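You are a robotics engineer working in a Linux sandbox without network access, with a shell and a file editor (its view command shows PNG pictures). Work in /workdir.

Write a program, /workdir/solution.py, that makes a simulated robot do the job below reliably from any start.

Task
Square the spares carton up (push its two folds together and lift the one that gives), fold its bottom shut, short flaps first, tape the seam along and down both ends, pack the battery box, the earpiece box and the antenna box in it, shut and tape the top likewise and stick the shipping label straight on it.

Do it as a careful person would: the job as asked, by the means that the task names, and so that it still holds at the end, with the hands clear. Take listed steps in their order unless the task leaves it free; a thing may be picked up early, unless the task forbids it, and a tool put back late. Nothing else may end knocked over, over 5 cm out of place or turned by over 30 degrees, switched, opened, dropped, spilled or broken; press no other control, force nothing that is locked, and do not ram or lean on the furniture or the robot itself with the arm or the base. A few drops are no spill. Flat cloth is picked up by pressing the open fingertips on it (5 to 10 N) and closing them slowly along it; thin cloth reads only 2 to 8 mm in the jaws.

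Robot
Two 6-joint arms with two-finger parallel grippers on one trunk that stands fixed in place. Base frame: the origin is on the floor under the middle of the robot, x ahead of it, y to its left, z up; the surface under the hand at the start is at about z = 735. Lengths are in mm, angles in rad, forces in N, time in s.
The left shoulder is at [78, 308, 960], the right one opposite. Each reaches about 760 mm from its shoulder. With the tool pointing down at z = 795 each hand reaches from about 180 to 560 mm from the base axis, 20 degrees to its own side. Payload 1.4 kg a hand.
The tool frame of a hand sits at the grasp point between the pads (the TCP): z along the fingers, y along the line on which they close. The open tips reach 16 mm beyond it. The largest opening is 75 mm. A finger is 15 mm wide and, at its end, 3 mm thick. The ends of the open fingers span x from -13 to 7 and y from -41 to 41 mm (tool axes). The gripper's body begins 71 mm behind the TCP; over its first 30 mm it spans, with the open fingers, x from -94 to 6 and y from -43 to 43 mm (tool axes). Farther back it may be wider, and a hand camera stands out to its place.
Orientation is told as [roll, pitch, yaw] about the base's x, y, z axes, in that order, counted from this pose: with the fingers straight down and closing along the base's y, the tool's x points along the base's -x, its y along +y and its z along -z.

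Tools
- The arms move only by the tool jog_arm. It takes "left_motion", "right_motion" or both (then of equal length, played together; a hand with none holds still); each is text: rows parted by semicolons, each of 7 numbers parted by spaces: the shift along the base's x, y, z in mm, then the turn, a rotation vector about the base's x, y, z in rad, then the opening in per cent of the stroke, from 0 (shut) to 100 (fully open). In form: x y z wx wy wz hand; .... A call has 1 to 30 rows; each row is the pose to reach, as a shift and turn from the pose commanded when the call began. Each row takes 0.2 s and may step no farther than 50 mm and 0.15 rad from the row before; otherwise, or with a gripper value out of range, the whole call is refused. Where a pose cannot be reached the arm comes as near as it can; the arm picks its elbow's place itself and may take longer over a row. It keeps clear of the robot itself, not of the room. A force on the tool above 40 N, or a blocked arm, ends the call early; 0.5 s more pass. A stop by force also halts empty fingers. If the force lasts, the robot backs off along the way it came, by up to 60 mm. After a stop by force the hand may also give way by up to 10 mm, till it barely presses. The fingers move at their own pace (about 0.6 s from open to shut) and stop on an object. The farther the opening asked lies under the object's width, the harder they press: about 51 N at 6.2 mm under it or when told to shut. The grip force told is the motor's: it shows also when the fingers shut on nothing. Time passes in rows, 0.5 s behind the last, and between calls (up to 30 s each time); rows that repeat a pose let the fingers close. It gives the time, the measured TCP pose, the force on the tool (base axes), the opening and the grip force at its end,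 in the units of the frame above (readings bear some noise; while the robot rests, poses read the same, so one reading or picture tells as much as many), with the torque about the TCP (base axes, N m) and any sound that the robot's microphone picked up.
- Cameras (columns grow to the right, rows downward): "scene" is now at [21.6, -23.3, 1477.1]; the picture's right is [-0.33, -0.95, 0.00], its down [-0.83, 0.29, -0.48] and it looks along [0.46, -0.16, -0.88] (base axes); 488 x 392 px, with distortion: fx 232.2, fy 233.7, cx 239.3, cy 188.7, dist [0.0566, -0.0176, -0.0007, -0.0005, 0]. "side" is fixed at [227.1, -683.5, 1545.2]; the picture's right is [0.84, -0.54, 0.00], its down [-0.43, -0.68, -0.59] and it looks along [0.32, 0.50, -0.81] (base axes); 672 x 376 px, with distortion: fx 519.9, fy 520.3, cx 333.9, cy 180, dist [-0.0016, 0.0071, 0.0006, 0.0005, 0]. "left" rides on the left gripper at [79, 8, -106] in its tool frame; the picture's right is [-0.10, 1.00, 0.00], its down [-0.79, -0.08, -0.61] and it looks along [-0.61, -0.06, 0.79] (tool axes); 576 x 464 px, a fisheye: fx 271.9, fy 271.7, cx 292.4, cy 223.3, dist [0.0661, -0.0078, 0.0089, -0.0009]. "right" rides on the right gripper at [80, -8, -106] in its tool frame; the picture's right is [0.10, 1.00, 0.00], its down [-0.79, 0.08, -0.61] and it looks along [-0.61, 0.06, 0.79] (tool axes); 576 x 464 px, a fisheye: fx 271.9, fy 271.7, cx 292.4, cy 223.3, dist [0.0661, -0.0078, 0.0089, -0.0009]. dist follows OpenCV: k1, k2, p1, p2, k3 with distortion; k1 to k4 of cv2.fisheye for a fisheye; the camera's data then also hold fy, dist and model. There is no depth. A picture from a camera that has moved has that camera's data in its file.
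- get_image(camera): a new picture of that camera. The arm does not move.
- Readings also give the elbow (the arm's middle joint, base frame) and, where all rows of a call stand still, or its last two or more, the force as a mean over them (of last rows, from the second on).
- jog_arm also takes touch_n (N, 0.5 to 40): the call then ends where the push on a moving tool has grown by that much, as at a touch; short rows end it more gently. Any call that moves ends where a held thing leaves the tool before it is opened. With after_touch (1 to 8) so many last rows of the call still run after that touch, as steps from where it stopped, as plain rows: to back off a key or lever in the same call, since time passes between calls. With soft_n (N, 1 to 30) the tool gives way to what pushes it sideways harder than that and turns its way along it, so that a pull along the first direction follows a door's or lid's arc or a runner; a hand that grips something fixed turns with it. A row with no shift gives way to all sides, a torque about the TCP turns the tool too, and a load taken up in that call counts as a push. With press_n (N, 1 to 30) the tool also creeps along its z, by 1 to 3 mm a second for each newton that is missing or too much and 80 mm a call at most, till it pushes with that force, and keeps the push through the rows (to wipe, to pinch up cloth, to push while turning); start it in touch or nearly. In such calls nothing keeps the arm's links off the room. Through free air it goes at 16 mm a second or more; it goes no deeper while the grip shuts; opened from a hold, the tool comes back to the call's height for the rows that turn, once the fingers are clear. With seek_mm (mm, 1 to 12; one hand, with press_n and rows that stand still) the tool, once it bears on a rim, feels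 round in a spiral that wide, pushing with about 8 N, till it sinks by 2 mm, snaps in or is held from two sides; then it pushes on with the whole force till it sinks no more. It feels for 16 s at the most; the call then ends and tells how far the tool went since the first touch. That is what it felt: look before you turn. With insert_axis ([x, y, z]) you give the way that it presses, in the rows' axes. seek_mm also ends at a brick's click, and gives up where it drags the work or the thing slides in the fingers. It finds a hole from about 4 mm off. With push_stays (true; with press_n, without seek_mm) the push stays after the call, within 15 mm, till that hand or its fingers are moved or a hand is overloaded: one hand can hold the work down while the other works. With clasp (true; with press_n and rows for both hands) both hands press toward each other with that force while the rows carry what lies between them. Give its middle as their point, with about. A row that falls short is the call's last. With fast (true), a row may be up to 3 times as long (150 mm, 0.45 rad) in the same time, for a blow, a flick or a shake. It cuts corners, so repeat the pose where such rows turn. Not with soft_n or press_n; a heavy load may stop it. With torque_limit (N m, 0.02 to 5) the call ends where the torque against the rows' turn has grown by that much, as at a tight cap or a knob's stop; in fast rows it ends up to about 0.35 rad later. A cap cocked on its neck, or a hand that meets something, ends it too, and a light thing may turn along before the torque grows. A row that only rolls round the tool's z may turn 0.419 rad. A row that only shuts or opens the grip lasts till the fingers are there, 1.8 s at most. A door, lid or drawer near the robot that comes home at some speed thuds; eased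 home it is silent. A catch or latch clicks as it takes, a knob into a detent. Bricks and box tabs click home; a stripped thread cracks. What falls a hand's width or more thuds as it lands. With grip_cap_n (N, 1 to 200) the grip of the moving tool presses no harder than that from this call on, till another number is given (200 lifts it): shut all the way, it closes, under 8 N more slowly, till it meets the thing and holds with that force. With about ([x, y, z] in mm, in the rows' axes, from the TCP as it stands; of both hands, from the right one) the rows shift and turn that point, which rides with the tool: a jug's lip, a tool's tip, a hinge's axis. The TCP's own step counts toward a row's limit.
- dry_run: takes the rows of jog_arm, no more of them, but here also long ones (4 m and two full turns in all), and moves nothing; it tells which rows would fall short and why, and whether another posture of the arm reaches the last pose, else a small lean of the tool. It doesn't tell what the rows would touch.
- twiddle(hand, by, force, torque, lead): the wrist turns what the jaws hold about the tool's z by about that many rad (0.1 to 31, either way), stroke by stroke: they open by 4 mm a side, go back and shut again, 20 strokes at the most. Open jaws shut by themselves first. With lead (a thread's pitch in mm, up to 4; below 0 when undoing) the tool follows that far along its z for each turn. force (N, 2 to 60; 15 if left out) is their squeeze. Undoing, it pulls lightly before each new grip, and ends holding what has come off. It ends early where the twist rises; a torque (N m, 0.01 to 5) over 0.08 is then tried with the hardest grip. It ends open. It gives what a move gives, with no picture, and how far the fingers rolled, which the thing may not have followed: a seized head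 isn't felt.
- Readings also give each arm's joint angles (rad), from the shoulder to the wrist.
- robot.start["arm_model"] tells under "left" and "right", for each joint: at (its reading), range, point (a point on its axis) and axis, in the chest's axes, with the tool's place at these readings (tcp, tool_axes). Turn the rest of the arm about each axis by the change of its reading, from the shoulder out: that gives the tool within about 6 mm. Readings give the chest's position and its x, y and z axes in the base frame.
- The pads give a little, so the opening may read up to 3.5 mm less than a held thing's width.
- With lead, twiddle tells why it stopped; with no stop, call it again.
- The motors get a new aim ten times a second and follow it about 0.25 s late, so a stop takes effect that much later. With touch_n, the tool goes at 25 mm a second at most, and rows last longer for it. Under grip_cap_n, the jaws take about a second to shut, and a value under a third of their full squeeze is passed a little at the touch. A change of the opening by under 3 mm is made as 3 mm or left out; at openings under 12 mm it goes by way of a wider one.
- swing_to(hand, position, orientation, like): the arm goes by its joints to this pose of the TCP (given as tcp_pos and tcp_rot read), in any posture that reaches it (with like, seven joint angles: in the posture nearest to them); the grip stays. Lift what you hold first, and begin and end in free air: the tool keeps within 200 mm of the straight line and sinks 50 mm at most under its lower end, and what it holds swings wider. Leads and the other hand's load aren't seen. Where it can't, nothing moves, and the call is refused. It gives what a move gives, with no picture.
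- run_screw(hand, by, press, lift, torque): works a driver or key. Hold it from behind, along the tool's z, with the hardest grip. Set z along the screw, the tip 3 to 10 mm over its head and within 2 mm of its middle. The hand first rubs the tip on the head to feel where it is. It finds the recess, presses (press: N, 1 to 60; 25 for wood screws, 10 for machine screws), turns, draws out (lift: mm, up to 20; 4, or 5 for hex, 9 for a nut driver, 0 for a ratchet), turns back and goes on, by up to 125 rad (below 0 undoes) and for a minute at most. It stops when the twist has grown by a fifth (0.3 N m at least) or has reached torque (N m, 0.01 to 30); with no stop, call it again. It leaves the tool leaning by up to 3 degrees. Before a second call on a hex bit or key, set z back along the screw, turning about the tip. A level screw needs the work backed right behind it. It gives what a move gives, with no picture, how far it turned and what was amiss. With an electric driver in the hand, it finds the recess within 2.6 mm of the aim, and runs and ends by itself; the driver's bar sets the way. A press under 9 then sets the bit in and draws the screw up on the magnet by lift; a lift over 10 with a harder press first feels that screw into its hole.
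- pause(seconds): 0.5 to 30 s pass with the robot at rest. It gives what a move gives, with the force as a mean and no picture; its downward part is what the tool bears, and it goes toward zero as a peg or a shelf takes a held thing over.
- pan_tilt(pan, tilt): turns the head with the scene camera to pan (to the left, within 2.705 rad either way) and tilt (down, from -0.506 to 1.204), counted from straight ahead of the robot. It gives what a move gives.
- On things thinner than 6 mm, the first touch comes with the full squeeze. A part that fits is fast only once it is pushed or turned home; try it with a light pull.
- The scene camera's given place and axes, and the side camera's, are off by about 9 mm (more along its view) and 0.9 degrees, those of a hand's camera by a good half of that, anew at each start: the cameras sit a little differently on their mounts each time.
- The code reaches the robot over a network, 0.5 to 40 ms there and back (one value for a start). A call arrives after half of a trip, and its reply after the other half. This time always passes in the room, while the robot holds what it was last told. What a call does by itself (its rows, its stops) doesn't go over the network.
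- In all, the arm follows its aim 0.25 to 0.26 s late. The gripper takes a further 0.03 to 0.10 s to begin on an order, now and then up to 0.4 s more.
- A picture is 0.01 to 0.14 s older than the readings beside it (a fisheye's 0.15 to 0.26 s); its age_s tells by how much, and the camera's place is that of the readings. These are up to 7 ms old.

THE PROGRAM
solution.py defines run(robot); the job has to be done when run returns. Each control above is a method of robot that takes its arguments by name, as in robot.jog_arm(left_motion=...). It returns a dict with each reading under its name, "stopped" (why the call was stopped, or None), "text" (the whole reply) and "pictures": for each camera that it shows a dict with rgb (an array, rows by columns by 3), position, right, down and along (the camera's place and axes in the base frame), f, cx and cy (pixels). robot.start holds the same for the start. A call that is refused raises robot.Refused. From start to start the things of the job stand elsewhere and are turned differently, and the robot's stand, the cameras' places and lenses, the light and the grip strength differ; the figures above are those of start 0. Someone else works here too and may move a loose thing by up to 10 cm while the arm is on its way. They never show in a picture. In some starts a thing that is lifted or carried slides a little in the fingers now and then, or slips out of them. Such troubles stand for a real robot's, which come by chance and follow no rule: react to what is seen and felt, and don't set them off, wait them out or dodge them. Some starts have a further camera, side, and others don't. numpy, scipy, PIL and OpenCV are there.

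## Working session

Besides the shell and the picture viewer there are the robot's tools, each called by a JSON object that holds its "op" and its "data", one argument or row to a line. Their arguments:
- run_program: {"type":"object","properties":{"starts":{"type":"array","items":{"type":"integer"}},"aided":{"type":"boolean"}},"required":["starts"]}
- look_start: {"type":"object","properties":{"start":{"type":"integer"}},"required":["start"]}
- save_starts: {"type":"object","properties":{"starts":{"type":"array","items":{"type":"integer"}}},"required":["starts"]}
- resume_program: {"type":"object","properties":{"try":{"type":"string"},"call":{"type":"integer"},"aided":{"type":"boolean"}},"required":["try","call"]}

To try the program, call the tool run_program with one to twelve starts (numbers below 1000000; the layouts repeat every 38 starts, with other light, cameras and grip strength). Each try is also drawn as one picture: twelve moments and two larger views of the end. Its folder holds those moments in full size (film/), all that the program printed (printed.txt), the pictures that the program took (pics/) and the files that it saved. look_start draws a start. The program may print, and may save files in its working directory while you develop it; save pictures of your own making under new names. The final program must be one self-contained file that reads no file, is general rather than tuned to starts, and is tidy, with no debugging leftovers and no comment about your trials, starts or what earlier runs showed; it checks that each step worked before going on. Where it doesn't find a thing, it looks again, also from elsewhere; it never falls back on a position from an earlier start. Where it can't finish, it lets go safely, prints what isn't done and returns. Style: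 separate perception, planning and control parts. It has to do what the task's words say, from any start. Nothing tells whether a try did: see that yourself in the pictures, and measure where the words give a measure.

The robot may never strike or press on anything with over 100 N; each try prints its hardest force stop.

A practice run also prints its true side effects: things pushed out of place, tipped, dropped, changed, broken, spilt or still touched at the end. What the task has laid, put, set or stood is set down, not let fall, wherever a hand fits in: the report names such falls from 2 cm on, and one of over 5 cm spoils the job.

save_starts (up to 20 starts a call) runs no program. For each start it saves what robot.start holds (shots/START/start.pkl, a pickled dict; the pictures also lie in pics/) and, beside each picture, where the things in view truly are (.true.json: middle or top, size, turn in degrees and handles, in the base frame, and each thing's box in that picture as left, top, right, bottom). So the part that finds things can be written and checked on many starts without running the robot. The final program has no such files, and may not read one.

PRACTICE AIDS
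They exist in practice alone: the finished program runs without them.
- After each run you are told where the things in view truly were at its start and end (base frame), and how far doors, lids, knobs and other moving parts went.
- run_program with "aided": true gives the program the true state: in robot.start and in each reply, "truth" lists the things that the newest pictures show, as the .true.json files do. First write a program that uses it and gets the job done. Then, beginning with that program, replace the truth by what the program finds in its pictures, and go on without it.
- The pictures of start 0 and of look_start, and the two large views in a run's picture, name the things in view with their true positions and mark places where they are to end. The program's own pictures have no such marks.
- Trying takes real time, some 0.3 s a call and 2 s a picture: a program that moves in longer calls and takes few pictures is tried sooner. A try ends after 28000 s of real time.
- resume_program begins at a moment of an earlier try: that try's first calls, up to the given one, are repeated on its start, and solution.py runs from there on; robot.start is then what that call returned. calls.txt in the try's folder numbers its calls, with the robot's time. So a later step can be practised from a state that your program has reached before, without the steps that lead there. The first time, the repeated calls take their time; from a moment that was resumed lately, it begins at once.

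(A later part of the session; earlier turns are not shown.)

```bash
cd /workdir && wc -l src/*.py && cat src/job.py
```

```text
   204 src/control.py
    81 src/eyes.py
   261 src/geometry.py
   713 src/job.py
   510 src/perception.py
   746 src/planning.py
   252 src/things.py
  2767 total
from eyes import *

# ======================================================================================================================
# The steps of the job
# ======================================================================================================================

FINGERTIPS = Load(TIP * EZ)
BOX_SQUEEZE = 12.0


def workable(way, what):
    if way.score <= 0:
        raise Failed(f'the {way.hand} arm has no room to {what}')
    return way


def succeeds(action):
    try:
        action()
    except Failed as trouble:
        print(f'Trouble: {trouble}.')
        return False
    return True


class Job:
    """Each step looks first, and returns True if it finds its work done; else it does the next part of that work."""

    def __init__(self, robot):
        self.arms = Arms(robot)
        self.eyes = Eyes(robot, self.arms)
        self.things = self.arms.things
        self.layout = self.grip = self.grasp = self.gun_spot = None
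        self.unfolded, self.overfolded, self.packed = set(), [], []

    def plan(self):
        """What is to be done, the step that does it, and how many turns it may take."""
        return [('look the table over', self.survey, 4),
                ('move the tape gun aside', lambda: self.move_gun(self.layout.aside), 6),
                ('square the carton up', self.square_up, 18),
                ('stand the carton on end', self.stand_up, 5),
                ('fold the bottom shut', self.fold_shut, 18),
                ('tape the bottom', self.tape, 5),
                ('turn the carton over', self.turn_over, 9),
                ('pack the boxes', self.pack, 14),
                ('fold the top shut', self.fold_shut, 18),
                ('tape the top', self.tape, 5),
                ('stick the label on', self.label, 5),
                ('put the tape gun back', lambda: self.move_gun(self.layout.back), 5)]

    def repeat(self, step, turns):
        for _ in range(turns):
            try:
                if step():
                    return True
            except Failed as trouble:
                print(f'Trouble: {trouble}.')
                self.let_go()
        return False

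    def let_go(self):
        """Sets the gun down if it is held, and frees both hands. What fails is tried once more after the rest."""
        parts = [self.put_gun_back] + [partial(part, hand) for part in (self.arms.release, self.arms.draw_back)
                                       for hand in HANDS]
        for part in [part for part in parts if not succeeds(part)]:
            succeeds(part)

    def stand_clear(self):
        self.arms.rest()
        return True

    @property
    def carton(self):
        return self.things['carton']

    @property
    def table(self):
        return self.things['table']

    def around(self, hand, *without):
        """What a hand that works alone has to keep clear of."""
        return self.arms.obstacles(*without) + [self.arms.balls([OTHER[hand]], 15)]

    # Looking ----------------------------------------------------------------------------------------------------------

    def survey(self):
        if 'scene' not in self.eyes.mounts:
            self.eyes.calibrate_head()
        table = self.eyes.find('table', find_table)
        leaflet = self.eyes.search(lambda picture: find_leaflet(picture, table))
        if leaflet:
            self.things['leaflet'] = leaflet
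        self.see_feeder()
        for hand in HANDS:
            if hand not in self.eyes.mounts:
                self.eyes.calibrate_arm(hand, self.see_flat)
        fixed = self.arms.obstacles('table', 'gun', 'carton', *BOX_SIZES)
        self.layout = Layout(table, fixed, self.see_gun(), self.see_flat())
        self.see_boxes()
        return True

    def see_feeder(self):
        guess = Feeder(self.table.x + 350, self.table.y - 170, 0)
        return self.eyes.find('feeder', lambda picture: find_feeder(picture, guess, 200, self.table))

    def see_gun(self):
        guess = Gun(self.table.x + 210, self.table.y - 820, 0)
        return self.eyes.find('gun', lambda picture: find_gun(picture, guess, 200, range(-48, 97, 8), self.table))

    def see_flat(self):
        guess = Tube(self.table.x + 190, self.table.y - 430, -90)
        return self.eyes.find('carton', lambda picture: find_flat(picture, guess, 200, range(-180, 0, 6), self.table))

    def see_box(self, name):
        guess = Box(self.table.x + 190, self.table.y - 190, 0, name)
        return self.eyes.find(name, lambda picture: find_box(picture, guess, 300, self.table))

    def see_boxes(self):
        return [self.see_box(name) for name in BOX_SIZES if name not in self.packed]

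    def see_carton(self, *guesses, reach=120, turn=20, hands=HANDS):
        """The carton in the likeliest of these states, each given with its doubts."""
        return self.eyes.find('carton', lambda picture: find_likeliest(picture, guesses, reach, turn, self.table), hands)

    def see_lying(self):
        tube = self.carton
        return self.see_carton(*[(replace(tube, angle=angle), {'angle': np.maximum(angle + vec(-10, 0, 10), 2)})
                                 for angle in ((2, 30, 60, 90) if tube.angle > 10 else (2,))])

    def see_standing(self):
        doubts = {side: range(-15, 106, 10) for side in self.unfolded}
        self.unfolded = set()
        return self.see_carton((self.carton, doubts))

    # Moving things on the table ---------------------------------------------------------------------------------------

    def drag(self, ways, name, force):
        """The hands bear on a thing with their fingertips and take it along."""
        def aims(stations, down, onward=0.0):
            return {hand: [way.aim(i, 0, onward * unit(way.tip(i) - way.tip(i - 1) + 1e-6) - down * EZ) for i in stations]
                    for hand, way in ways.items()}

        for hand, way in ways.items():
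            self.arms.loads[hand] = FINGERTIPS
            self.arms.travel(hand, workable(way, f'drag the {name}').aim(0, 0))
        self.eyes.confirm(name, hand if len(ways) == 1 else None)
        last = len(way.p) - 1
        self.arms.go(step=8, **aims([1], 0))
        self.arms.go(rise=2.5, **aims([1, 1], force))
        level = self.arms.point(hand)[2]
        for i in range(2, last):
            self.arms.go(step=10, turn=0.05, **aims([i], force, 0.45 * force + 0.2))
            if self.arms.point(hand)[2] < level - 15:
                raise Failed(f'the fingertips slipped off the {name}')
        self.arms.go(step=15, **aims([last - 1, last], 0))
        self.arms.loads.update(dict.fromkeys(ways, Load()))

    def drag_carton(self, spot):
        self.drag(shut_dragging_ways(self.carton, spot, self.arms.obstacles('carton')), 'carton', 5)
        self.things['carton'] = self.carton.put(spot)

    def park_box(self, keep_out):
        """Slides one box out of the way or into reach; False if none needs it."""
        boxes = self.see_boxes()
        moves = parking_moves(boxes, keep_out, self.arms.obstacles('table', *BOX_SIZES), self.layout)
        if moves:
            self.slide_box(*moves[0])
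        return bool(moves)

    def slide_box(self, box, goal):
        way = sliding_way(box, goal, self.around('left', box.name))
        self.grip_box(box, way)
        self.things[box.name] = goal
        self.arms.go(step=12, left=[way.aim(3), way.aim(4)])
        self.arms.go(step=15, cap=200, left=[Aim(grip=box.opening - 12)] * 3 + [way.aim(-1)])

    def grip_box(self, box, way):
        self.arms.travel('left', workable(way, f'take the {box.name}').aim(0, box.opening))
        self.eyes.confirm(box.name, 'left')
        self.arms.go(step=12, left=way.aim(1))
        self.arms.jaws('left', *[0] * 8, cap=BOX_SQUEEZE)
        self.check_box(box)

    def check_box(self, box):
        if abs(self.arms.width('left') - box.size[1]) > 10:
            raise Failed(f'the {box.name} is not between the fingers')

    def pinch(self, way):
        """The left hand comes down over an upright flap and shuts on it."""
        self.arms.travel('left', way.aim(0, 60))
        self.arms.go(step=15, left=way.aim(1))
        self.arms.jaws('left', 30, 10, 0, 0, 0, cap=200)
        self.check_pinch()

    def check_pinch(self):
        if not 1 < self.arms.width('left') < 7:
            raise Failed('the flap is not between the fingers')

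    def unpinch(self):
        self.arms.go(left=[Aim(push=ZERO)] + [Aim(grip=grip) for grip in (15, 30, 45, 60)])
        aim = self.arms.aims['left']
        self.arms.go(step=15, left=Aim(aim.p - 45 * aim.R[:, 2] + 15 * EZ))

    def tow(self, spot):
        way = workable(towing_way(self.carton, spot, self.around('left', 'carton')), 'tow the carton')
        self.pinch(way)
        self.things['carton'] = self.carton.put(spot)
        self.arms.go(step=10, turn=0.04, left=[way.aim(i, push=0.8 * EZ) for i in (3, 4)])
        self.unpinch()

    # The tape gun -----------------------------------------------------------------------------------------------------

    def take_gun(self, way):
        gun = self.things['gun']
        self.arms.travel('right', workable(way, 'take the tape gun').aim(0, 60))
        self.eyes.confirm('gun', 'right')
        self.arms.go(step=15, right=way.aim(1))
        self.arms.go(cap=200, right=[Aim(grip=grip) for grip in (40, 30, 0, 0, 0)])
        self.check_gun()
        self.grip, self.grasp, self.gun_spot = gun.local(way.p[1]), gun.R.T @ way.R[1], self.things.pop('gun')
        self.arms.loads['right'] = Load((Gun.ROLLER - self.grip) @ self.grasp, (Gun.BALANCE - self.grip) @ self.grasp,
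                                        Gun.WEIGHT, gun_balls(self.grasp, self.grip))
        self.arms.go(step=10, right=Aim(way.p[1] + 25 * EZ))
        self.check_gun()

    def check_gun(self):
        if not 17 < self.arms.width('right') < 27:
            raise Failed("the tape gun's handle is not between the fingers")

    def put_gun(self, spot):
        p, R = spot.world(self.grip), spot.R @ self.grasp
        self.arms.go(turn=0.08, right=Aim(p + 25 * EZ, R))
        self.arms.go(step=8, right=Aim(p))
        self.arms.loads['right'], self.things['gun'], self.grasp = Load(), spot, None
        self.arms.go(right=[Aim(), Aim(), Aim(grip=30), Aim(grip=45), Aim(grip=60), Aim(), Aim(p + 55 * EZ)])

    def put_gun_back(self):
        if self.grasp is not None and self.arms.width('right') < 10:
            self.grasp = None
        if self.grasp is not None:
            spot = self.gun_spot
            self.arms.go(right=[Aim(push=ZERO), Aim(self.arms.aims['right'].p + 20 * EZ)])
            self.arms.travel('right', Aim(spot.world(self.grip) + 55 * EZ, spot.R @ self.grasp))
            self.put_gun(spot)

    def move_gun(self, spot, leeway=18):
        gun, obstacles = self.see_gun(), self.around('right', 'gun')
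        if gun.near(spot, leeway, leeway / 2):
            return True
        way = gun_moving_way(gun, spot, obstacles)
        if way.score < 0.1 and gun.yaw > -10 and gun_moving_way(gun, gun, obstacles).score < 0.1:
            return self.drag({'right': gun_nudging_way(gun, obstacles)}, 'gun', 0)
        self.take_gun(way)
        self.put_gun(spot)

    # Squaring the carton up -------------------------------------------------------------------------------------------

    def square_up(self):
        tube = self.see_lying()
        if tube.angle > 84:
            return True
        if tube.angle < 10:
            if self.park_box(self.layout.keep_out(tube)):
                return False
            if not self.layout.suits(tube):
                stop = self.layout.next_stop(tube)
                self.drag(flat_dragging_ways(tube, stop, self.arms.obstacles('carton')), 'carton', 5)
                self.things['carton'] = tube.put(stop)
                return False
        line, score = squaring_line(tube, self.arms.obstacles('carton'))
        if score < -0.15:
            raise Failed('the hands have no room to square the carton up')
        self.raise_wall(line)
        self.overfold(line)

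    def raise_wall(self, tube):
        """Pushes the two folds together and lifts the one that gives."""
        arms, rows = self.arms, [row for row in RAISING if row[0] > min(tube.angle, 85) - 4]
        angle, force, lag, lean = rows[0]
        arms.travel('left', backing_aim(tube, 25, 60))
        arms.travel('right', raising_aim(tube, angle, 25, lag - 60, lean))
        self.eyes.confirm('carton')
        self.things['carton'] = replace(self.carton, angle=92)
        for out, push, down in ((18, 0, 3), (2, 3, 3), (2, 0.3 * force, 6), (2, 0.6 * force, 7)):
            arms.go(step=8, rise=2, left=backing_aim(tube, out, 0, push=push * tube.a - down * EZ),
                    right=raising_aim(tube, angle, out, lag + 3, lean, -push * tube.a - 2 * EZ * (angle < 10)))
            self.check_folds(tube, angle)
        for angle, force, lag, lean in rows:
            arms.go(step=4 if angle < 12 else 10, rise=2.5, left=Aim(push=force * tube.a - (3 + force / 6) * EZ),
                    right=raising_aim(tube, angle, 2 + 0.4 * lag, lag, lean, -force * tube.a))
            self.check_folds(tube, angle)

    def check_folds(self, tube, angle):
        left, right = (tube.local(self.arms.point(hand))[0] for hand in HANDS)
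        if right - left < 2 * Tube.HALF_FLOOR + Tube.WALL * cos(angle) - 45:
            raise Failed('a fingertip slipped off its fold')

    def overfold(self, tube):
        """Holds the wall far beyond square for a while, so that it springs back to square."""
        arms = self.arms
        arms.go(turn=0.07, left=backing_aim(tube, 3, 3, 1.5, 2 * tube.a - 3 * EZ))
        arms.go(step=10, right=[overfolding_aim(tube, angle, 2) for angle in (100, 110, 118)] + [overfolding_aim(tube, 120, 1, 3)])
        arms.pause(20)
        p = arms.aims['left'].p
        arms.go(step=15, left=[Aim(push=ZERO), Aim(p - 40 * tube.a + 30 * EZ), Aim(p - 120 * tube.a + 200 * EZ)])
        arms.go(step=10, right=overfolding_aim(tube, 137, 1, 3))
        arms.pause(25)
        arms.go(step=10, right=[overfolding_aim(tube, angle) for angle in range(130, 60, -10)])
        arms.go(right=Aim(arms.aims['right'].p + 30 * tube.a + 50 * EZ))

    def stand_up(self):
        """Pinches the upper bottom flap, and stands the carton on its top flaps."""
        arms, spot = self.arms, self.layout.standing
        if isinstance(self.carton, Tube):
            self.see_lying()
        else:
            self.see_carton((self.carton, {}), (self.layout.flat.toward(spot, 0.5), {'angle': (80, 90, 100)}), turn=30)
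        if isinstance(self.carton, Carton):
            return True
        tube, obstacles = self.carton, self.around('left', 'carton')
        spot = choose(around(spot, (-20, 0, 20), range(-60, 31, 30), (-15, 0, 10)), lambda carton: (
< truncated lines 331-432 >
... False
        if not carton.near(spot, 20, 6) and min(way.score for way in taping_ways(carton, self.layout.obstacles)) < 0.15:
            return self.drag_carton(spot)
        way = gun_way(self.see_gun(), self.around('right', 'gun'))
        if way.score < 0.15 and not self.move_gun(self.layout.ready, 6):
            return False
        self.take_gun(way)
        self.arms.go(right=Aim(self.arms.aims['right'].p + 60 * EZ))
        self.check_gun()
        self.hold_seam()
        Taping(self).run()
        self.put_gun_back()

    def is_taped(self):
        """The head sees the seam and the left end; the right hand has to look at the right end."""
        carton, picture, edge = self.carton, self.eyes.picture(), HALF_LONG - 8
        if (taped_share(picture, carton, (-edge, 0, 4), (edge, 0, 4)) < 0.94
                or taped_share(picture, carton, (-HALF_LONG, 0, -6), (-HALF_LONG, 0, -38)) < 0.85):
            return False
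        way = looking_way('right', carton.at(HALF_LONG, 0, -25), carton.a, self.around('right'), 200, 0.8)
        self.arms.travel('right', workable(way, 'look at the tape').aim(0, 100))
        picture = self.eyes.hand_picture('right')
        return taped_share(picture, find_again(picture, carton) or carton, (HALF_LONG, 0, -6), (HALF_LONG, 0, -38)) > 0.85

    def hold_seam(self):
        way = workable(seam_holding_way(self.carton, self.arms.obstacles('carton')), 'hold the long flaps')
        self.arms.travel('left', way.aim(0, 100))
        self.eyes.confirm('carton')
        self.unfolded.update(LONG_FLAPS)
        self.arms.go(step=12, left=[way.aim(1, push=-3 * EZ), way.aim(2, push=-8 * EZ)])
        if self.arms.point('left')[2] > self.carton.rim - 15:
            self.arms.go(left=Aim(push=-22 * EZ))
        if not -15 < self.arms.point('left')[2] - self.carton.rim < 30:
            raise Failed('the long flaps are not held flat')
        self.things['carton'], self.unfolded = self.carton.shut(), set()

    # Turning the carton over ------------------------------------------------------------------------------------------

    def turn_over(self):
        upright, spot, first = self.layout.packing, self.layout.rolling, 0
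        carton = self.see_carton((spot.put(self.carton), {}), turn=25)
        roll = find_roll(self.eyes.picture(), carton)
        if roll == 180:
            self.things['carton'], self.overfolded = upright.put(carton), []
            return True
        if roll == 90:
            first, carton = ON_SIDE, replace(carton, rim=TABLE + 2 * HALF_WIDE - 4)
            spot = Carton(*rolling_blocks(spot, upright)[first].middle[:2], upright.yaw)
            upright = Carton(*carton.world(spot.local(upright.origin))[:2], carton.yaw)
        if carton.near(spot, 22, 8):
            self.roll(rolling_blocks(carton, upright)[first:], [row[4] for row in ROLLING[first:]])
        else:
            self.things['carton'] = carton
            self.drag_carton(spot)
            self.things['carton'] = replace(self.carton, rim=RIM_BOTTOM_UP)

    def roll(self, blocks, downs):
        """Clasps the end walls near an upper edge, and rolls the carton over backward between the fingers."""
        def aims(stations, force):
            return {hand: [way.aim(i, 0, TOWARD_MIDDLE[hand] * force * blocks[i].R[:, 0] - downs[i] * EZ)
                           for i in stations] for hand, way in ways.items()}

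        def apart(i, out, up):
            return {hand: Aim(way.p[i] - TOWARD_MIDDLE[hand] * out * blocks[i].R[:, 0] + up * EZ, way.R[i], 0, ZERO)
                    for hand, way in ways.items()}

        arms, obstacles = self.arms, self.arms.obstacles('carton')
        ways = {hand: workable(clasping_way(hand, blocks, obstacles), 'turn the carton over') for hand in HANDS}
        for hand, aim in apart(0, 25, 0).items():
            arms.loads[hand] = Load(13 * EZ)
            arms.travel(hand, aim)
        arms.go(step=8, rise=2.5, **{hand: aims([0], 0)[hand] + aims([0], 10)[hand] for hand in HANDS})
        for last in range(1, len(blocks)):
            if min(abs(arms.force(hand) @ blocks[last - 1].R[:, 0]) for hand in HANDS) < 2.5:
                raise Failed('the carton slipped out of the clasp')
            arms.go(step=12, turn=0.05, **aims([last], 10))
        arms.go(**aims([last], 0))
        arms.go(step=15, **apart(last, 30, 20))
        arms.loads.update(dict.fromkeys(HANDS, Load()))
        self.things['carton'] = self.layout.packing

    # Packing ----------------------------------------------------------------------------------------------------------

    def pack(self):
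        waiting = [name for name in BOX_SIZES if name not in self.packed]
        if not waiting:
            return True
        carton, box = self.see_standing(), self.see_boxes()[0]
        if packing_way(carton, self.arms.obstacles('carton')).score < 0.15 and not carton.near(self.layout.packing, 12, 4):
            return self.tow(self.layout.packing)
        way = grasping_way(box, self.around('left', box.name))
        if way.score < 0.05 and self.park_box([carton.body()]):
            return False
        self.take_box(box, way)
        self.put_box(box, carton)
        self.look_inside()

    def take_box(self, box, way):
        arms, (length, width, height) = self.arms, box.size
        self.grip_box(box, way)
        middles = box.world(grid((15 - length / 2, 0, length / 2 - 15), [0], [height / 2]).T)
        arms.loads['left'] = Load(balls=np.c_[(middles - way.p[1]) @ way.R[1], [width / 2 + 3] * 3])
        del self.things[box.name]
        arms.go(step=15, left=way.aim(0))
        self.check_box(box)

    def put_box(self, box, carton):
        """Sets a box on the floor and, gripped anew at its end, draws it to the middle, clear of the short flaps."""
        def aims(*stations):
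            return [packing_aim(carton, NEAREST + along, *rest) for along, *rest in stations]

        arms, (length, width, _), lane = self.arms, box.size, LANES[box.name]
        arms.travel('left', *aims((3, 0, 965)))
        self.check_box(box)
        arms.go(step=15, left=aims((3, 0, 880), (3, 0, 800)))
        for lane in lane + vec(0, 9, -9):
            arms.go(step=8, left=aims((0, lane, 795, None, ZERO), (0, lane, 760), (0, lane, 753, None, -1.5 * EZ)))
            if arms.point('left')[2] < 768:
                break
        arms.loads['left'], loose = Load(), [Aim(grip=(width + 9) / STROKE)] * 4
        back = min(13, NEAREST + FROM_END - length / 2)
        arms.go(step=6, left=loose + aims((back + 2, lane, 757, None, ZERO)) + [Aim()] * 2 + [Aim(grip=0)] * 5
                + aims((-2, lane, 759)) + [Aim()] * 2 + loose)
        arms.go(step=12, cap=200, left=aims((0, lane, 800)))
        if len(self.packed) == 1:
            arms.go(step=8, left=[Aim(grip=0)] * 3 + aims((-4, 0, 795), (-4, 0, 757)))
            arms.jaws('left', 15, 30, 45, 60, 72, 72, 50, 40)
            arms.go(step=12, left=aims((-4, 0, 800)))
        arms.go(step=18, left=aims((3, 0, 805), (3, 0, 965)))

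    def look_inside(self):
        way = looking_way('left', self.carton.at(0, 0, -75), EZ, self.around('left'), 320, 0.4)
        self.arms.travel('left', workable(way, 'look into the carton').aim(0, 100))
        picture = self.eyes.hand_picture('left')
        self.packed = [name for name in BOX_SIZES if is_inside(picture, self.carton, name)]

    # Labelling --------------------------------------------------------------------------------------------------------

    def label(self):
        carton = self.see_carton((self.carton, {}))
        label = find_label(self.eyes.picture(), carton)
        if label:
            self.press_label(label)
            return True
        feeder = self.see_feeder()
        peeling, laying = labelling_ways(feeder, carton, self.arms.obstacles('feeder', 'carton'))
        arms = self.arms
        arms.travel('left', workable(peeling, 'take the label').aim(0, 30))
        arms.go(step=8, cap=200, left=[peeling.aim(1), peeling.aim(2)] + [Aim(grip=grip) for grip in (15, 8, 0, 0, 0)])
        arms.go(step=8, left=[peeling.aim(i) for i in range(3, len(PEELING))])
        self.eyes.hand_picture('left')
        arms.loads['left'] = Load(balls=vec((0, 0, 50, 45), (0, 0, 85, 45)))
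        arms.travel('left', workable(laying, 'lay the label').aim(0), step=30, turn=0.1)
        arms.go(step=5, left=[laying.aim(i) for i in range(1, 6)])
        arms.loads['left'] = Load()
        way = self.dab(carton.at(35, LABEL_LANE, 4))
        arms.go(step=4, left=[laying.aim(6, 14)] * 4 + [laying.aim(7), laying.aim(8)])
        arms.go(step=15, right=[Aim(push=ZERO), way.aim(-1)])

    def dab(self, point):
        """The right fingertips come down on a point and press on it."""
        way = workable(pressing_way('right', point[None], self.around('right', 'carton')), 'press the label')
        self.arms.travel('right', way.aim(0, 0))
        self.arms.go(step=8, right=[way.aim(1), way.aim(1, push=-8 * EZ), Aim()])
        return way

    def press_label(self, label):
        points = label.world(grid((46, 23, 0, -23, -46), [0], [label.z - TABLE]).T)
        way = workable(pressing_way('right', points, self.around('right', 'carton')), 'press the label')
        self.arms.travel('right', way.aim(0, 0))
        for i in range(1, len(points) + 1):
            above = Aim(way.p[i] + 14 * EZ, way.R[i], 0, ZERO)
            self.arms.go(step=10, right=[above, way.aim(i), way.aim(i, push=-8 * EZ), Aim(), Aim(push=ZERO), above])
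        self.arms.go(right=way.aim(-1))


class Taping:
    """One run of the gun: up the right end, along the seam and down the left end, where the blade cuts the tape.

    A station is the roller's place along the seam and above the rim, the gun's lean, and its push along a and down.
    """
    WALL, TOP = HALF_LONG + ROLLER_RADIUS, 4 + ROLLER_RADIUS

    def __init__(self, job):
        self.job, self.arms, self.carton, self.grasp, self.lead = job, job.arms, job.carton, job.grasp, ZERO
        self.low = -56 if job.carton.rim == RIM_BOTTOM_UP else -44

    @staticmethod
    def place(along, up, lean, push=0.0, down=0.0):
        """Where the roller is to be read: under a push, the wrist bends aside by more than its motors tell."""
        return vec(along, -0.5 * push, up)

    def aim(self, along, up, lean, push=0.0, down=0.0):
        along, across, up = self.place(along, up, lean, push) + self.lead
        return roller_aim(self.carton, self.grasp, along, up, lean, across, push * self.carton.a - down * EZ)

    def roller(self):
        return self.carton.local(self.arms.point('right', (Gun.ROLLER - Gun.GRIP) @ self.grasp))

    def move(self, *stations, step=8):
        """Goes through stations and tells what was heard. The next move makes up for the roller's drift."""
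        self.arms.sounds = ''
        self.arms.go(step=step, turn=0.05, rise=2.5, right=[self.aim(*station) for station in stations])
        self.job.check_gun()
        free = np.abs(self.arms.aims['right'].push @ self.carton.R) < 2
        self.lead = np.clip(self.lead + 0.6 * free * (self.place(*stations[-1]) - self.roller()), -25, 25)
        return self.arms.sounds

    def sight(self):
        """Finds how far the roller really is to the side of the seam, as the gun sags in the fingers."""
        self.arms.travel('right', self.aim(90, 45, 14))
        self.job.check_gun()
        self.see_seam()
        (p, R), expected, across = self.arms.pose('right'), self.carton.world(self.roller()), self.carton.b
        seen = self.job.eyes.search(lambda picture: find_roller(picture, expected, R @ self.grasp.T), hands=())
        if seen is None:
            raise Failed('the roller was not found')
        seen = expected + (seen - expected) @ across * across
        self.grasp = self.grasp @ Rotation.align_vectors([(expected - p) @ R], [(seen - p) @ R])[0].as_matrix()

    def see_seam(self):
        self.carton = self.carton.put(find_again(self.job.eyes.picture(), self.job.carton.put(self.carton)) or self.carton)

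    def settle(self, *stations):
        """Goes through stations and stays at the last till the roller is on the seam, as the carton may give way."""
        self.move(*stations)
        for _ in range(3):
            self.see_seam()
            if abs((self.place(*stations[-1]) - self.roller())[1]) < 5:
                break
            self.move(stations[-1])
        if norm(self.place(*stations[-1]) - self.roller()) > 45:
            raise Failed('the roller does not bear on the carton')

    def climb(self):
        wall, low = self.WALL, self.low - 4
        self.move((wall + 30, 45, 14), (wall + 25, low, 14), step=20)
        self.move((wall + 16, low, 14))
        self.settle((wall + 3, low, 14), (wall, low + 2, 14, -7))
        for up in (-32, -10):
            self.settle((wall, up, 15, -7))
        self.move((wall, -10, 16), (wall + 3, 20, 20), (HALF_LONG - 8, 22, 24), (HALF_LONG - 8, self.TOP, 26, 0, 3))
        self.carton = replace(self.carton, rim=self.carton.rim + np.clip(self.roller()[2] - self.TOP, -18, 10))
        self.settle((HALF_LONG - 10, self.TOP, 26, 0, 7))

    def cross(self, *places):
        for along in places:
            self.move((along, self.TOP, np.interp(along, (-100, 50, 115), (42, 35, 26)), -0.5, 7.5))

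    def descend(self):
        wall = -self.WALL
        for along in (-112, -128, -140, -152):
            self.move((along, self.TOP, 42, 0, 6.5))
            if self.roller()[2] < -3:
                break
        self.lead = ZERO
        self.move((wall - 6, -18, 43))
        self.move((wall - 3, -18, 43))
        self.move((wall, -20, 43, 6.5, 1.5))
        self.move((wall, -34, 44, 6.5, 1))
        self.move((wall, self.low + 4, 44, 6.5, 1))
        for lean in range(41, 25, -3):
            if 'snap' in self.move((wall, self.low + 4, lean, 6.5, 1)):
                break
        self.move((wall, self.low + 4, lean), (wall - 35, self.low + 8, 35), (wall - 35, 50, 35), step=15)

    def run(self):
        arms, a, b = self.arms, self.carton.a, self.carton.b
        way = workable(side_holding_way(self.carton, arms.obstacles('carton')), 'hold the carton')
        self.sight()
        self.climb()
        self.cross(90, 50)
        p = arms.aims['left'].p
        arms.go(left=[Aim(p - 20 * a, push=ZERO), Aim(p + 25 * EZ - 80 * a + 30 * b)])
        arms.travel('left', Aim(way.p[2] + 60 * EZ + 90 * b - 40 * a, way.R[2], 0))
        self.see_seam()
        self.cross(10, -35, -80)
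        arms.go(left=[Aim(way.p[2] + 40 * EZ + 30 * b), way.aim(2), way.aim(2, push=-22 * EZ)])
        self.descend()
        arms.go(left=[Aim(push=ZERO), Aim(way.p[2] + 30 * EZ + 40 * b)])
        arms.rest(['left'])


def run(robot):
    job = Job(robot)
    plan = job.plan()
    while plan and job.repeat(*plan[0][1:]):
        plan.pop(0)
    if plan:
        print('Not done:', '; '.join(what for what, _, _ in plan))
    job.repeat(job.stand_clear, 2)
```

```bash
cd /workdir && cat src/control.py src/eyes.py
```

```text
from planning import *

# ======================================================================================================================
# Control
# ======================================================================================================================

STIFFNESS = 1000 * vec(80, 80, 80, 10, 10, 10)          # of the joints, in N mm for one rad
MOST_BEND = 0.4                                         # a joint that lags by more counts as blocked
RESTS = {'left': (vec(330, 380, 1000), vec(200, 560, 1000)), 'right': (vec(300, -540, 1000), vec(130, -640, 1000))}


class Load:
    """In tool axes: the point that a hand pushes with, and the balance point, weight and balls of what it holds."""

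    def __init__(self, point=ZERO, balance=ZERO, weight=0.0, balls=None):
        self.point, self.balance, self.weight, self.balls = point, balance, weight, balls

    def wrench(self, R, push):
        lift = self.weight * EZ
        return np.r_[push + lift, np.cross(R @ self.point, push) + np.cross(R @ self.balance, lift)]


class Arms:
    """Moves the arms. Their joints are springs, so a hand exerts a force by being sent beyond where it is to be."""

    def __init__(self, robot):
        self.robot, self.state = robot, robot.start
        self.things, self.sounds, self.unsure = {}, '', set(HANDS)
        self.sent, self.aims, self.loads = {}, {}, dict.fromkeys(HANDS, Load())
        for hand in HANDS:
            self.accept(hand, min(100.0, self.width(hand) / STROKE))

    def accept(self, hand, grip):
        """Takes the place where a hand is for the place where it was sent."""
        self.sent[hand], self.aims[hand] = self.reading(hand), Aim(*self.pose(hand), grip, ZERO)

    def reading(self, hand):
        turn = Rotation.from_euler('xyz', self.state[hand + '_tcp_rot']).as_matrix()
        return vec(*self.state[hand + '_tcp_pos']), turn @ DOWN

    def pose(self, hand):
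        return tool_pose(hand, self.joints(hand))

    def point(self, hand, in_tool=TIP * EZ):
        p, R = self.pose(hand)
        return p + R @ in_tool

    def joints(self, hand):
        return true_joints(hand, *self.reading(hand))

    def width(self, hand):
        return self.state[hand + '_width']

    def force(self, hand):
        """What the hand exerts, by how far its joints are bent."""
        joints, R, load = self.joints(hand), self.pose(hand)[1], self.loads[hand]
        levers = jacobian(hand, joints).T
        torques = STIFFNESS * (true_joints(hand, *self.sent[hand]) - joints) - levers @ load.wrench(R, ZERO)
        levers = levers[:, :3] + np.cross(levers[:, 3:], R @ load.point)
        trust = vec(1, 1, 1, 6, 6, 6)
        return np.linalg.lstsq(levers * trust[:, None], torques * trust, rcond=None)[0]

    def tool(self, hand, grip=None):
        return tool_balls(self.width(hand) / STROKE if grip is None else grip, self.loads[hand].balls)

    def balls(self, hands, extra):
        covers = [arm_balls(hand, self.joints(hand), self.tool(hand)) for hand in hands]
        middles, radii = (np.concatenate(part) for part in zip(*covers))
        return Balls(middles, radii + extra * np.where(radii > 30, 1.5, 1))

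    def obstacles(self, *without):
        return [block for name, thing in self.things.items() if name not in without for block in thing.blocks()]

    def command(self, hand, aim):
        """The pose to send for an aim."""
        joints, margin = solve(hand, aim.p, aim.R)
        if margin < -0.12:
            raise Failed(f'the {hand} hand cannot reach {aim.p.round()}')
        bends = jacobian(hand, joints).T @ self.loads[hand].wrench(aim.R, aim.push) / STIFFNESS
        joints = joints + bends / max(1, np.abs(bends).max() / MOST_BEND)
        motors = np.clip(joints - FLAWS[hand].angles, LOWEST + vec(0, 0, 0.25, 0, 0, 0) + 0.01, HIGHEST - 0.01)
        p, R = tool_pose(hand, motors)
        return p - FLAWS[hand].shift, R

    def call(self, control, **arguments):
        try:
            self.state = getattr(self.robot, control)(**arguments)
        except self.robot.Refused as refusal:
            raise Failed(f'{control} was refused: {refusal}') from refusal
        self.sounds += f" {self.state.get('heard', '')}"

    def pause(self, seconds):
        self.call('pause', seconds=seconds)

    def play(self, aims, **options):
        """Plays lists of aims of equal length, one list for a hand."""
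        rows, last = [], self.sent
        for now in zip(*aims.values()):
            goals = {hand: self.command(hand, aim) for hand, aim in zip(aims, now)}
            parts = 1 + int(max(max(norm(p - last[hand][0]) / 48, norm(rotvec(R @ last[hand][1].T)) / 0.145)
                                for hand, (p, R) in goals.items()))
            rows += [{hand: (between(last[hand], goals[hand], part / parts), aim) for hand, aim in zip(aims, now)}
                     for part in range(1, parts + 1)]
            last = goals
        while rows:
            rows = rows[self.send(rows[:30], options):]

    def send(self, rows, options):
        """Plays rows and tells how many are done with. A hold that is lost on the way is for the caller to check.

        After a stop, a hand counts as sent to where it was; so does an idle hand that sags then.
        """
        def text(hand, pose, aim):
            p, R = self.sent[hand]
            return ' '.join(f'{number:.4f}' for number in (*pose[0] - p, *rotvec(pose[1] @ R.T), aim.grip))

        motions = {hand + '_motion': '; '.join(text(hand, *row[hand]) for row in rows) for hand in rows[0]}
        idle = {hand: self.reading(hand) for hand in HANDS if hand not in rows[0]}
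        self.call('jog_arm', **motions, **options)
        trouble = self.state['stopped'] or next((key for key in self.state if 'out of reach' in key), None)
        if not trouble:
            for hand, (pose, aim) in rows[-1].items():
                self.sent[hand], self.aims[hand] = pose, aim
            return len(rows)
        number = re.search(r'row (\d+)', trouble)
        done = int(number[1]) if number else 1
        for hand, (_, aim) in rows[done - 1].items():
            self.accept(hand, aim.grip)
        self.sent.update({hand: was for hand, was in idle.items() if norm(self.reading(hand)[0] - was[0]) > 4})
        self.unsure.update(HANDS)
        if 'left the tool' not in trouble:
            raise Failed(f'a move ended early: {trouble}')
        return max(done - 1, 1)

    def go(self, step=25.0, turn=0.1, rise=4.0, cap=None, **hands):
        """Straight moves through aims, for one hand or both in step. step, turn, rise: mm, rad and N for a row."""
        ways = {hand: [way] if isinstance(way, Aim) else list(way) for hand, way in hands.items()}
        rows = {hand: [self.aims[hand]] for hand in ways}
        for i in range(max(map(len, ways.values()))):
            legs = {hand: (rows[hand][-1], way[min(i, len(way) - 1)].after(rows[hand][-1])) for hand, way in ways.items()}
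            count = 1 + int(0.999 * max(max(norm(b.p - a.p) / step, norm(rotvec(b.R @ a.R.T)) / turn,
                                            norm(b.push - a.push) / rise) for a, b in legs.values()))
            for hand, (a, b) in legs.items():
                rows[hand] += [Aim(*between((a.p, a.R), (b.p, b.R), share), b.grip, a.push + (b.push - a.push) * share)
                               for share in np.arange(1, count + 1) / count]
        self.play({hand: aims[1:] for hand, aims in rows.items()}, **({'grip_cap_n': cap} if cap else {}))

    def jaws(self, hand, *grips, cap=None):
        self.go(cap=cap, **{hand: [Aim(grip=grip) for grip in grips]})

    def travel(self, hand, goal, step=45.0, turn=0.14):
        """Takes a hand through free air to an aim, round what stands in the way."""
        last = self.aims[hand]
        goal = replace(goal.after(last), push=ZERO)
        self.command(hand, goal)
        way = route(hand, solve(hand, last.p, last.R)[0], solve(hand, goal.p, goal.R)[0],
                    self.tool(hand, max(last.grip, goal.grip)), self.obstacles() + [self.balls([OTHER[hand]], 15)])
        if way is None:
            raise Failed(f'the {hand} arm has no free way to {goal.p.round()}')
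        fine = np.vstack([np.linspace(a, b, 60) for a, b in zip(way, way[1:])])
        p, R = tool_pose(hand, fine)
        lengths = np.maximum(norm(np.diff(p, axis=0)) / step, norm(np.diff(R.reshape(-1, 9), axis=0)) / 1.414 / turn)
        passed = np.r_[0, np.cumsum(lengths)]
        marks = np.linspace(0, passed[-1], int(passed[-1]) + 2)[1:]
        joints = np.column_stack([np.interp(marks, passed, angles) for angles in fine.T])
        self.play({hand: [Aim(*tool_pose(hand, row), goal.grip, ZERO) for row in joints]})

    def rest(self, hands=HANDS, wide=False):
        """Takes the hands out of the head camera's view, the one with more room first."""
        def room_of(hand):
            return clearance(hand, self.joints(hand), self.tool(hand), self.obstacles())

        for hand in sorted(hands, key=room_of, reverse=True):
            goal = Aim(RESTS[hand][wide], attitude(20, 0))
            if norm(self.aims[hand].p - goal.p) > 1:
                self.travel(hand, goal)
            if hand in self.unsure:
                p, R = self.command(hand, self.aims[hand])
                self.call('swing_to', hand=hand, position=p.tolist(), like=list(self.state[hand + '_joint angles']),
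                          orientation=Rotation.from_matrix(R @ DOWN).as_euler('xyz').tolist())
                self.sent[hand] = p, R
                self.unsure.remove(hand)

    def at_rest(self, hand):
        return min(norm(self.aims[hand].p - rest) for rest in RESTS[hand]) < 10

    def release(self, hand):
        """Opens a hand where it is, unless it is shut on nothing."""
        if self.width(hand) > 1 and not self.at_rest(hand):
            aim = replace(self.aims[hand], grip=np.clip(self.width(hand) / STROKE + 15, 60, 100))
            self.send([{hand: (self.sent[hand], aim)}] * 3, {'grip_cap_n': 200})

    def draw_back(self, hand):
        """Ends a hand's push, and draws it back and up as far as it can reach."""
        self.loads[hand] = Load()
        if self.at_rest(hand):
            return
        self.go(**{hand: Aim(push=ZERO)})
        for choices in (((45, 10), (30, 0)), ((15, 60), (15, 30))):
            aim = self.aims[hand]
            goals = [aim.p - back * aim.R[:, 2] + up * EZ for back, up in choices]
            goals = [p for p in goals if ease(hand, p[None, None], aim.R[None, None], self.tool(hand), [])[0] > 0]
            if goals:
                self.go(step=15, **{hand: Aim(goals[0])})
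from perception import *
from control import *

# ======================================================================================================================
# Looking
# ======================================================================================================================

GAZES = ((-0.08, 1.15), (-0.4, 1.05), (0.25, 1.1))      # the head's pan and tilt, in rad


class Eyes:
    """Takes pictures and looks for things in them, from other poses if need be."""

    def __init__(self, robot, arms):
        self.robot, self.arms, self.gaze, self.shade = robot, arms, None, None
        self.mounts, self.doubted = {}, {}

    def picture(self, gaze=GAZES[0]):
        if gaze != self.gaze:
            self.arms.call('pan_tilt', pan=gaze[0], tilt=gaze[1])
            self.gaze = gaze
        data = self.robot.get_image(camera='scene')['pictures']['scene']
        picture = Picture(data, self.arms.balls(HANDS, 13), self.mounts.get('scene'), self.shade)
        if self.shade is None:
            self.shade = picture.shade
        return picture

    def hand_picture(self, hand):
        p, R = self.arms.pose(hand)
        data = carried(self.robot.get_image(camera=hand)['pictures'][hand], self.arms.reading(hand), (p, R))
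        fingers = self.arms.tool(hand)[len(HAND_BALLS):]
        return Picture(data, Balls(p + fingers[:, :3] @ R.T, fingers[:, 3]), self.mounts.get(hand))

    def search(self, finder, hands=HANDS):
        """What the finder makes of a picture, with these hands out of the way; None if no view shows it."""
        for wide in (False, True)[:1 + bool(hands)]:
            self.arms.rest(hands, wide)
            for gaze in GAZES:
                found = finder(self.picture(gaze))
                if found is not None:
                    return found
        return None

    def find(self, name, finder, hands=HANDS):
        """Searches for a thing, and notes it for the arms to keep clear of."""
        thing = self.search(finder, hands)
        if thing is None:
            raise Failed(f'the {name} was not found')
        self.arms.things[name] = thing
        return thing

    def calibrate_head(self):
        self.arms.rest()
        mounts = [mount for mount in (find_mount(self.picture(gaze)) for gaze in GAZES[::-1]) if mount]
        if mounts:
            shifts, turns = zip(*mounts)
            self.mounts['scene'] = np.mean(shifts, 0), Rotation.from_matrix(turns).mean().as_matrix()

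    def calibrate_arm(self, hand, see_flat):
        """Measures how an arm differs from its readings, by views of the flat carton from its hand."""
        arms, flat, views = self.arms, see_flat(), []
        for aim in viewing_aims(hand, flat, arms.obstacles() + [arms.balls([OTHER[hand]], 15)]):
            with suppress(Failed):
                arms.travel(hand, aim)
                views.append((self.hand_picture(hand), arms.reading(hand)))
        if not see_flat().near(flat, 5, 1.5):
            raise Failed('the carton was moved')
        found = fit_arm(hand, views, flat) if views else None
        if found is None:
            raise Failed(f'the {hand} arm could not be measured')
        FLAWS[hand], self.mounts[hand] = found
        arms.aims[hand] = Aim(*arms.pose(hand)).after(arms.aims[hand])

    def confirm(self, name, hand=None):
        """With a hand about to take it: makes sure that nobody has moved a thing, unless a new look has shown that."""
        thing, doubted = self.arms.things[name], self.doubted.pop(name, None)
        if doubted and doubted.near(thing, 15, 10):
            return
        if has_moved(self.hand_picture(hand) if hand else self.picture(), thing, self.arms.things['table']):
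            self.doubted[name] = thing
            raise Failed(f'the {name} is not where it was')
```

```bash
cd /workdir && sed -n 325,436p src/job.py
```

```text
            return self.drag({'right': tube_nudging_way(tube, self.around('right', 'carton'))}, 'carton', 0)
        arms.travel('left', way.aim(0, 70))
        arms.go(step=15, cap=200, left=[way.aim(1)] + [Aim(grip=25)] * 3)
        self.things['carton'] = spot
        arms.go(left=[Aim(*between((way.p[1], way.R[1]), (way.p[2], way.R[2]), share), grip)
                      for share, grip in ((0.25, 18), (0.5, 12), (0.75, 6), (1, 0), (1, 0), (1, 0))])
        self.check_pinch()
        arms.go(step=12, turn=0.05, left=[way.aim(i, push=row[4] * EZ) for i, row in enumerate(TIPPING[1:], 3)])
        arms.go(step=15, left=[Aim(grip=grip, push=ZERO) for grip in (8, 16, 24, 32, 40)] + [way.aim(-1)])

    # Folding flaps ----------------------------------------------------------------------------------------------------

    def fold_shut(self):
        carton = self.see_standing()
        taping_spot = self.layout.taping[carton.rim]
        standing = [side for side in SHORT_FLAPS if not self.lies_flat(side)]
        if standing and carton.back < 30:
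            way = short_folding_way(carton, standing[0], self.around('right', 'carton'))
            spot = carton if way.score > 0.2 else self.layout.folding(carton, self.arms.obstacles('carton', 'table'))
            if way.score > 0 and carton.near(spot, 15, 4):
                self.fold_short_flap(standing[0], way)
            else:
                self.tow(spot)
        elif carton.back < 30 and not carton.near(taping_spot, 20, 5):
            self.tow(taping_spot)
        else:
            return self.fold_long_flaps()

    def lies_flat(self, side):
        """A short flap that springs back too far would jam the long ones, so it is overfolded twice if in doubt."""
        times = self.overfolded.count(side)
        return times > 0 and getattr(self.carton, side) > (84 if times == 1 else 66)

    def fold_short_flap(self, side, way):
        arms, angle = self.arms, getattr(self.carton, side)
        first = min(1 + np.abs(SHORT_FOLD[1:] - angle).argmin(), ON_TIPS)
        arms.loads['right'] = FINGERTIPS
        arms.travel('right', Aim(way.p[first] + 28 * EZ, way.R[first], 0))
        self.unfolded.add(side)
        if first < ON_TIPS:
            arms.go(step=8, right=[way.aim(i, push=-7 * EZ) for i in range(first, ON_TIPS)])
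            tip = way.tip(ON_TIPS) * vec(1, 1, 0) + arms.point('right') * EZ
            if tip[2] > way.tip(ON_TIPS - 1)[2] + 15:
                raise Failed(f'the {side} flap does not give')
            arms.go(rise=3, right=[tip_aim(tip, way.R[i], push=-2.5 * EZ) for i in (ON_TIPS - 1, ON_TIPS)])
        self.overfold_flap(side, way)
        arms.go(right=[way.aim(i, push=ZERO) for i in range(len(SHORT_FOLD) - 2, ON_TIPS - 4, -1)])
        self.things['carton'] = replace(self.carton, **{side: 88})

    def overfold_flap(self, side, way):
        """Holds a short flap far beyond flat for a while, so that it springs back to flat."""
        arms, down = self.arms, np.interp(SHORT_FOLD, (110, 160), (3, 5))
        for i in (ON_TIPS + 1, ON_TIPS + 2):
            for force in range(3, 17, 3):
                arms.go(step=8, right=way.aim(i, push=-force * EZ))
                if arms.point('right')[2] < way.tip(i)[2] + 5:
                    break
            else:
                raise Failed(f'the {side} flap is stuck')
        arms.go(step=8, turn=0.06, right=[way.aim(i, push=-down[i] * EZ) for i in range(ON_TIPS + 3, len(down))])
        arms.pause(10)
        self.overfolded.append(side)

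    def fold_long_flaps(self):
        standing = [side for side in LONG_FLAPS if getattr(self.carton, side) < 33]
        if standing:
            self.fold_long_flap(standing[0])
        return not standing

    def fold_long_flap(self, side):
        arms, outward = self.arms, self.carton.crease(side)[1][:, 0]
        way = workable(long_folding_way(self.carton, side, self.around('left', 'carton')), 'fold a long flap')
        down = np.interp(LONG_FOLD, (0, 25, 45, 60, 90), (10, 11, 9, 14, 14))
        inward = np.interp(LONG_FOLD, (0, 10, 20, 45), (0, 3, 3, 0))
        arms.travel('left', way.aim(0, 0))
        self.unfolded.add(side)
        aims = [way.aim(i, 0, -down[i] * EZ - inward[i] * outward) for i in range(len(down))]
        for first, last in ((1, 1), (2, 4), (5, 5), (6, 6), (7, 9)):
            arms.go(step=10, turn=0.07, left=aims[first:last + 1])
            if arms.point('left')[2] > way.tip(last)[2] + (18 if last < 9 else 25):
                self.overfolded = []
                raise Failed(f'the {side} flap does not give')
        if arms.point('left')[2] < self.carton.rim - 15:
            raise Failed(f'the fingertips slipped off the {side} flap')
        arms.pause(6)
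        arms.go(left=[Aim(push=ZERO), Aim(way.p[-1] + 45 * EZ + 5 * outward),
                      Aim(way.p[-1] + 95 * EZ + 15 * outward, way.R[-3])])
        self.things['carton'], self.unfolded = replace(self.carton, **{side: 52}), set()

    # Taping -----------------------------------------------------------------------------------------------------------

    def tape(self):
        ajar = replace(self.carton, front=52, back=52), {side: (10, 52) for side in self.unfolded}
        carton, spot = self.see_carton(ajar, (self.carton.shut(), {})), self.layout.taping[self.carton.rim]
        self.unfolded = set()
        if carton.front > 80 and self.is_taped():
            return True
        if not self.fold_long_flaps():
            return False
        if not carton.near(spot, 20, 6) and min(way.score for way in taping_ways(carton, self.layout.obstacles)) < 0.15:
            return self.drag_carton(spot)
        way = gun_way(self.see_gun(), self.around('right', 'gun'))
        if way.score < 0.15 and not self.move_gun(self.layout.ready, 6):
            return False
        self.take_gun(way)
        self.arms.go(right=Aim(self.arms.aims['right'].p + 60 * EZ))
        self.check_gun()
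        self.hold_seam()
        Taping(self).run()
        self.put_gun_back()

    def is_taped(self):
```

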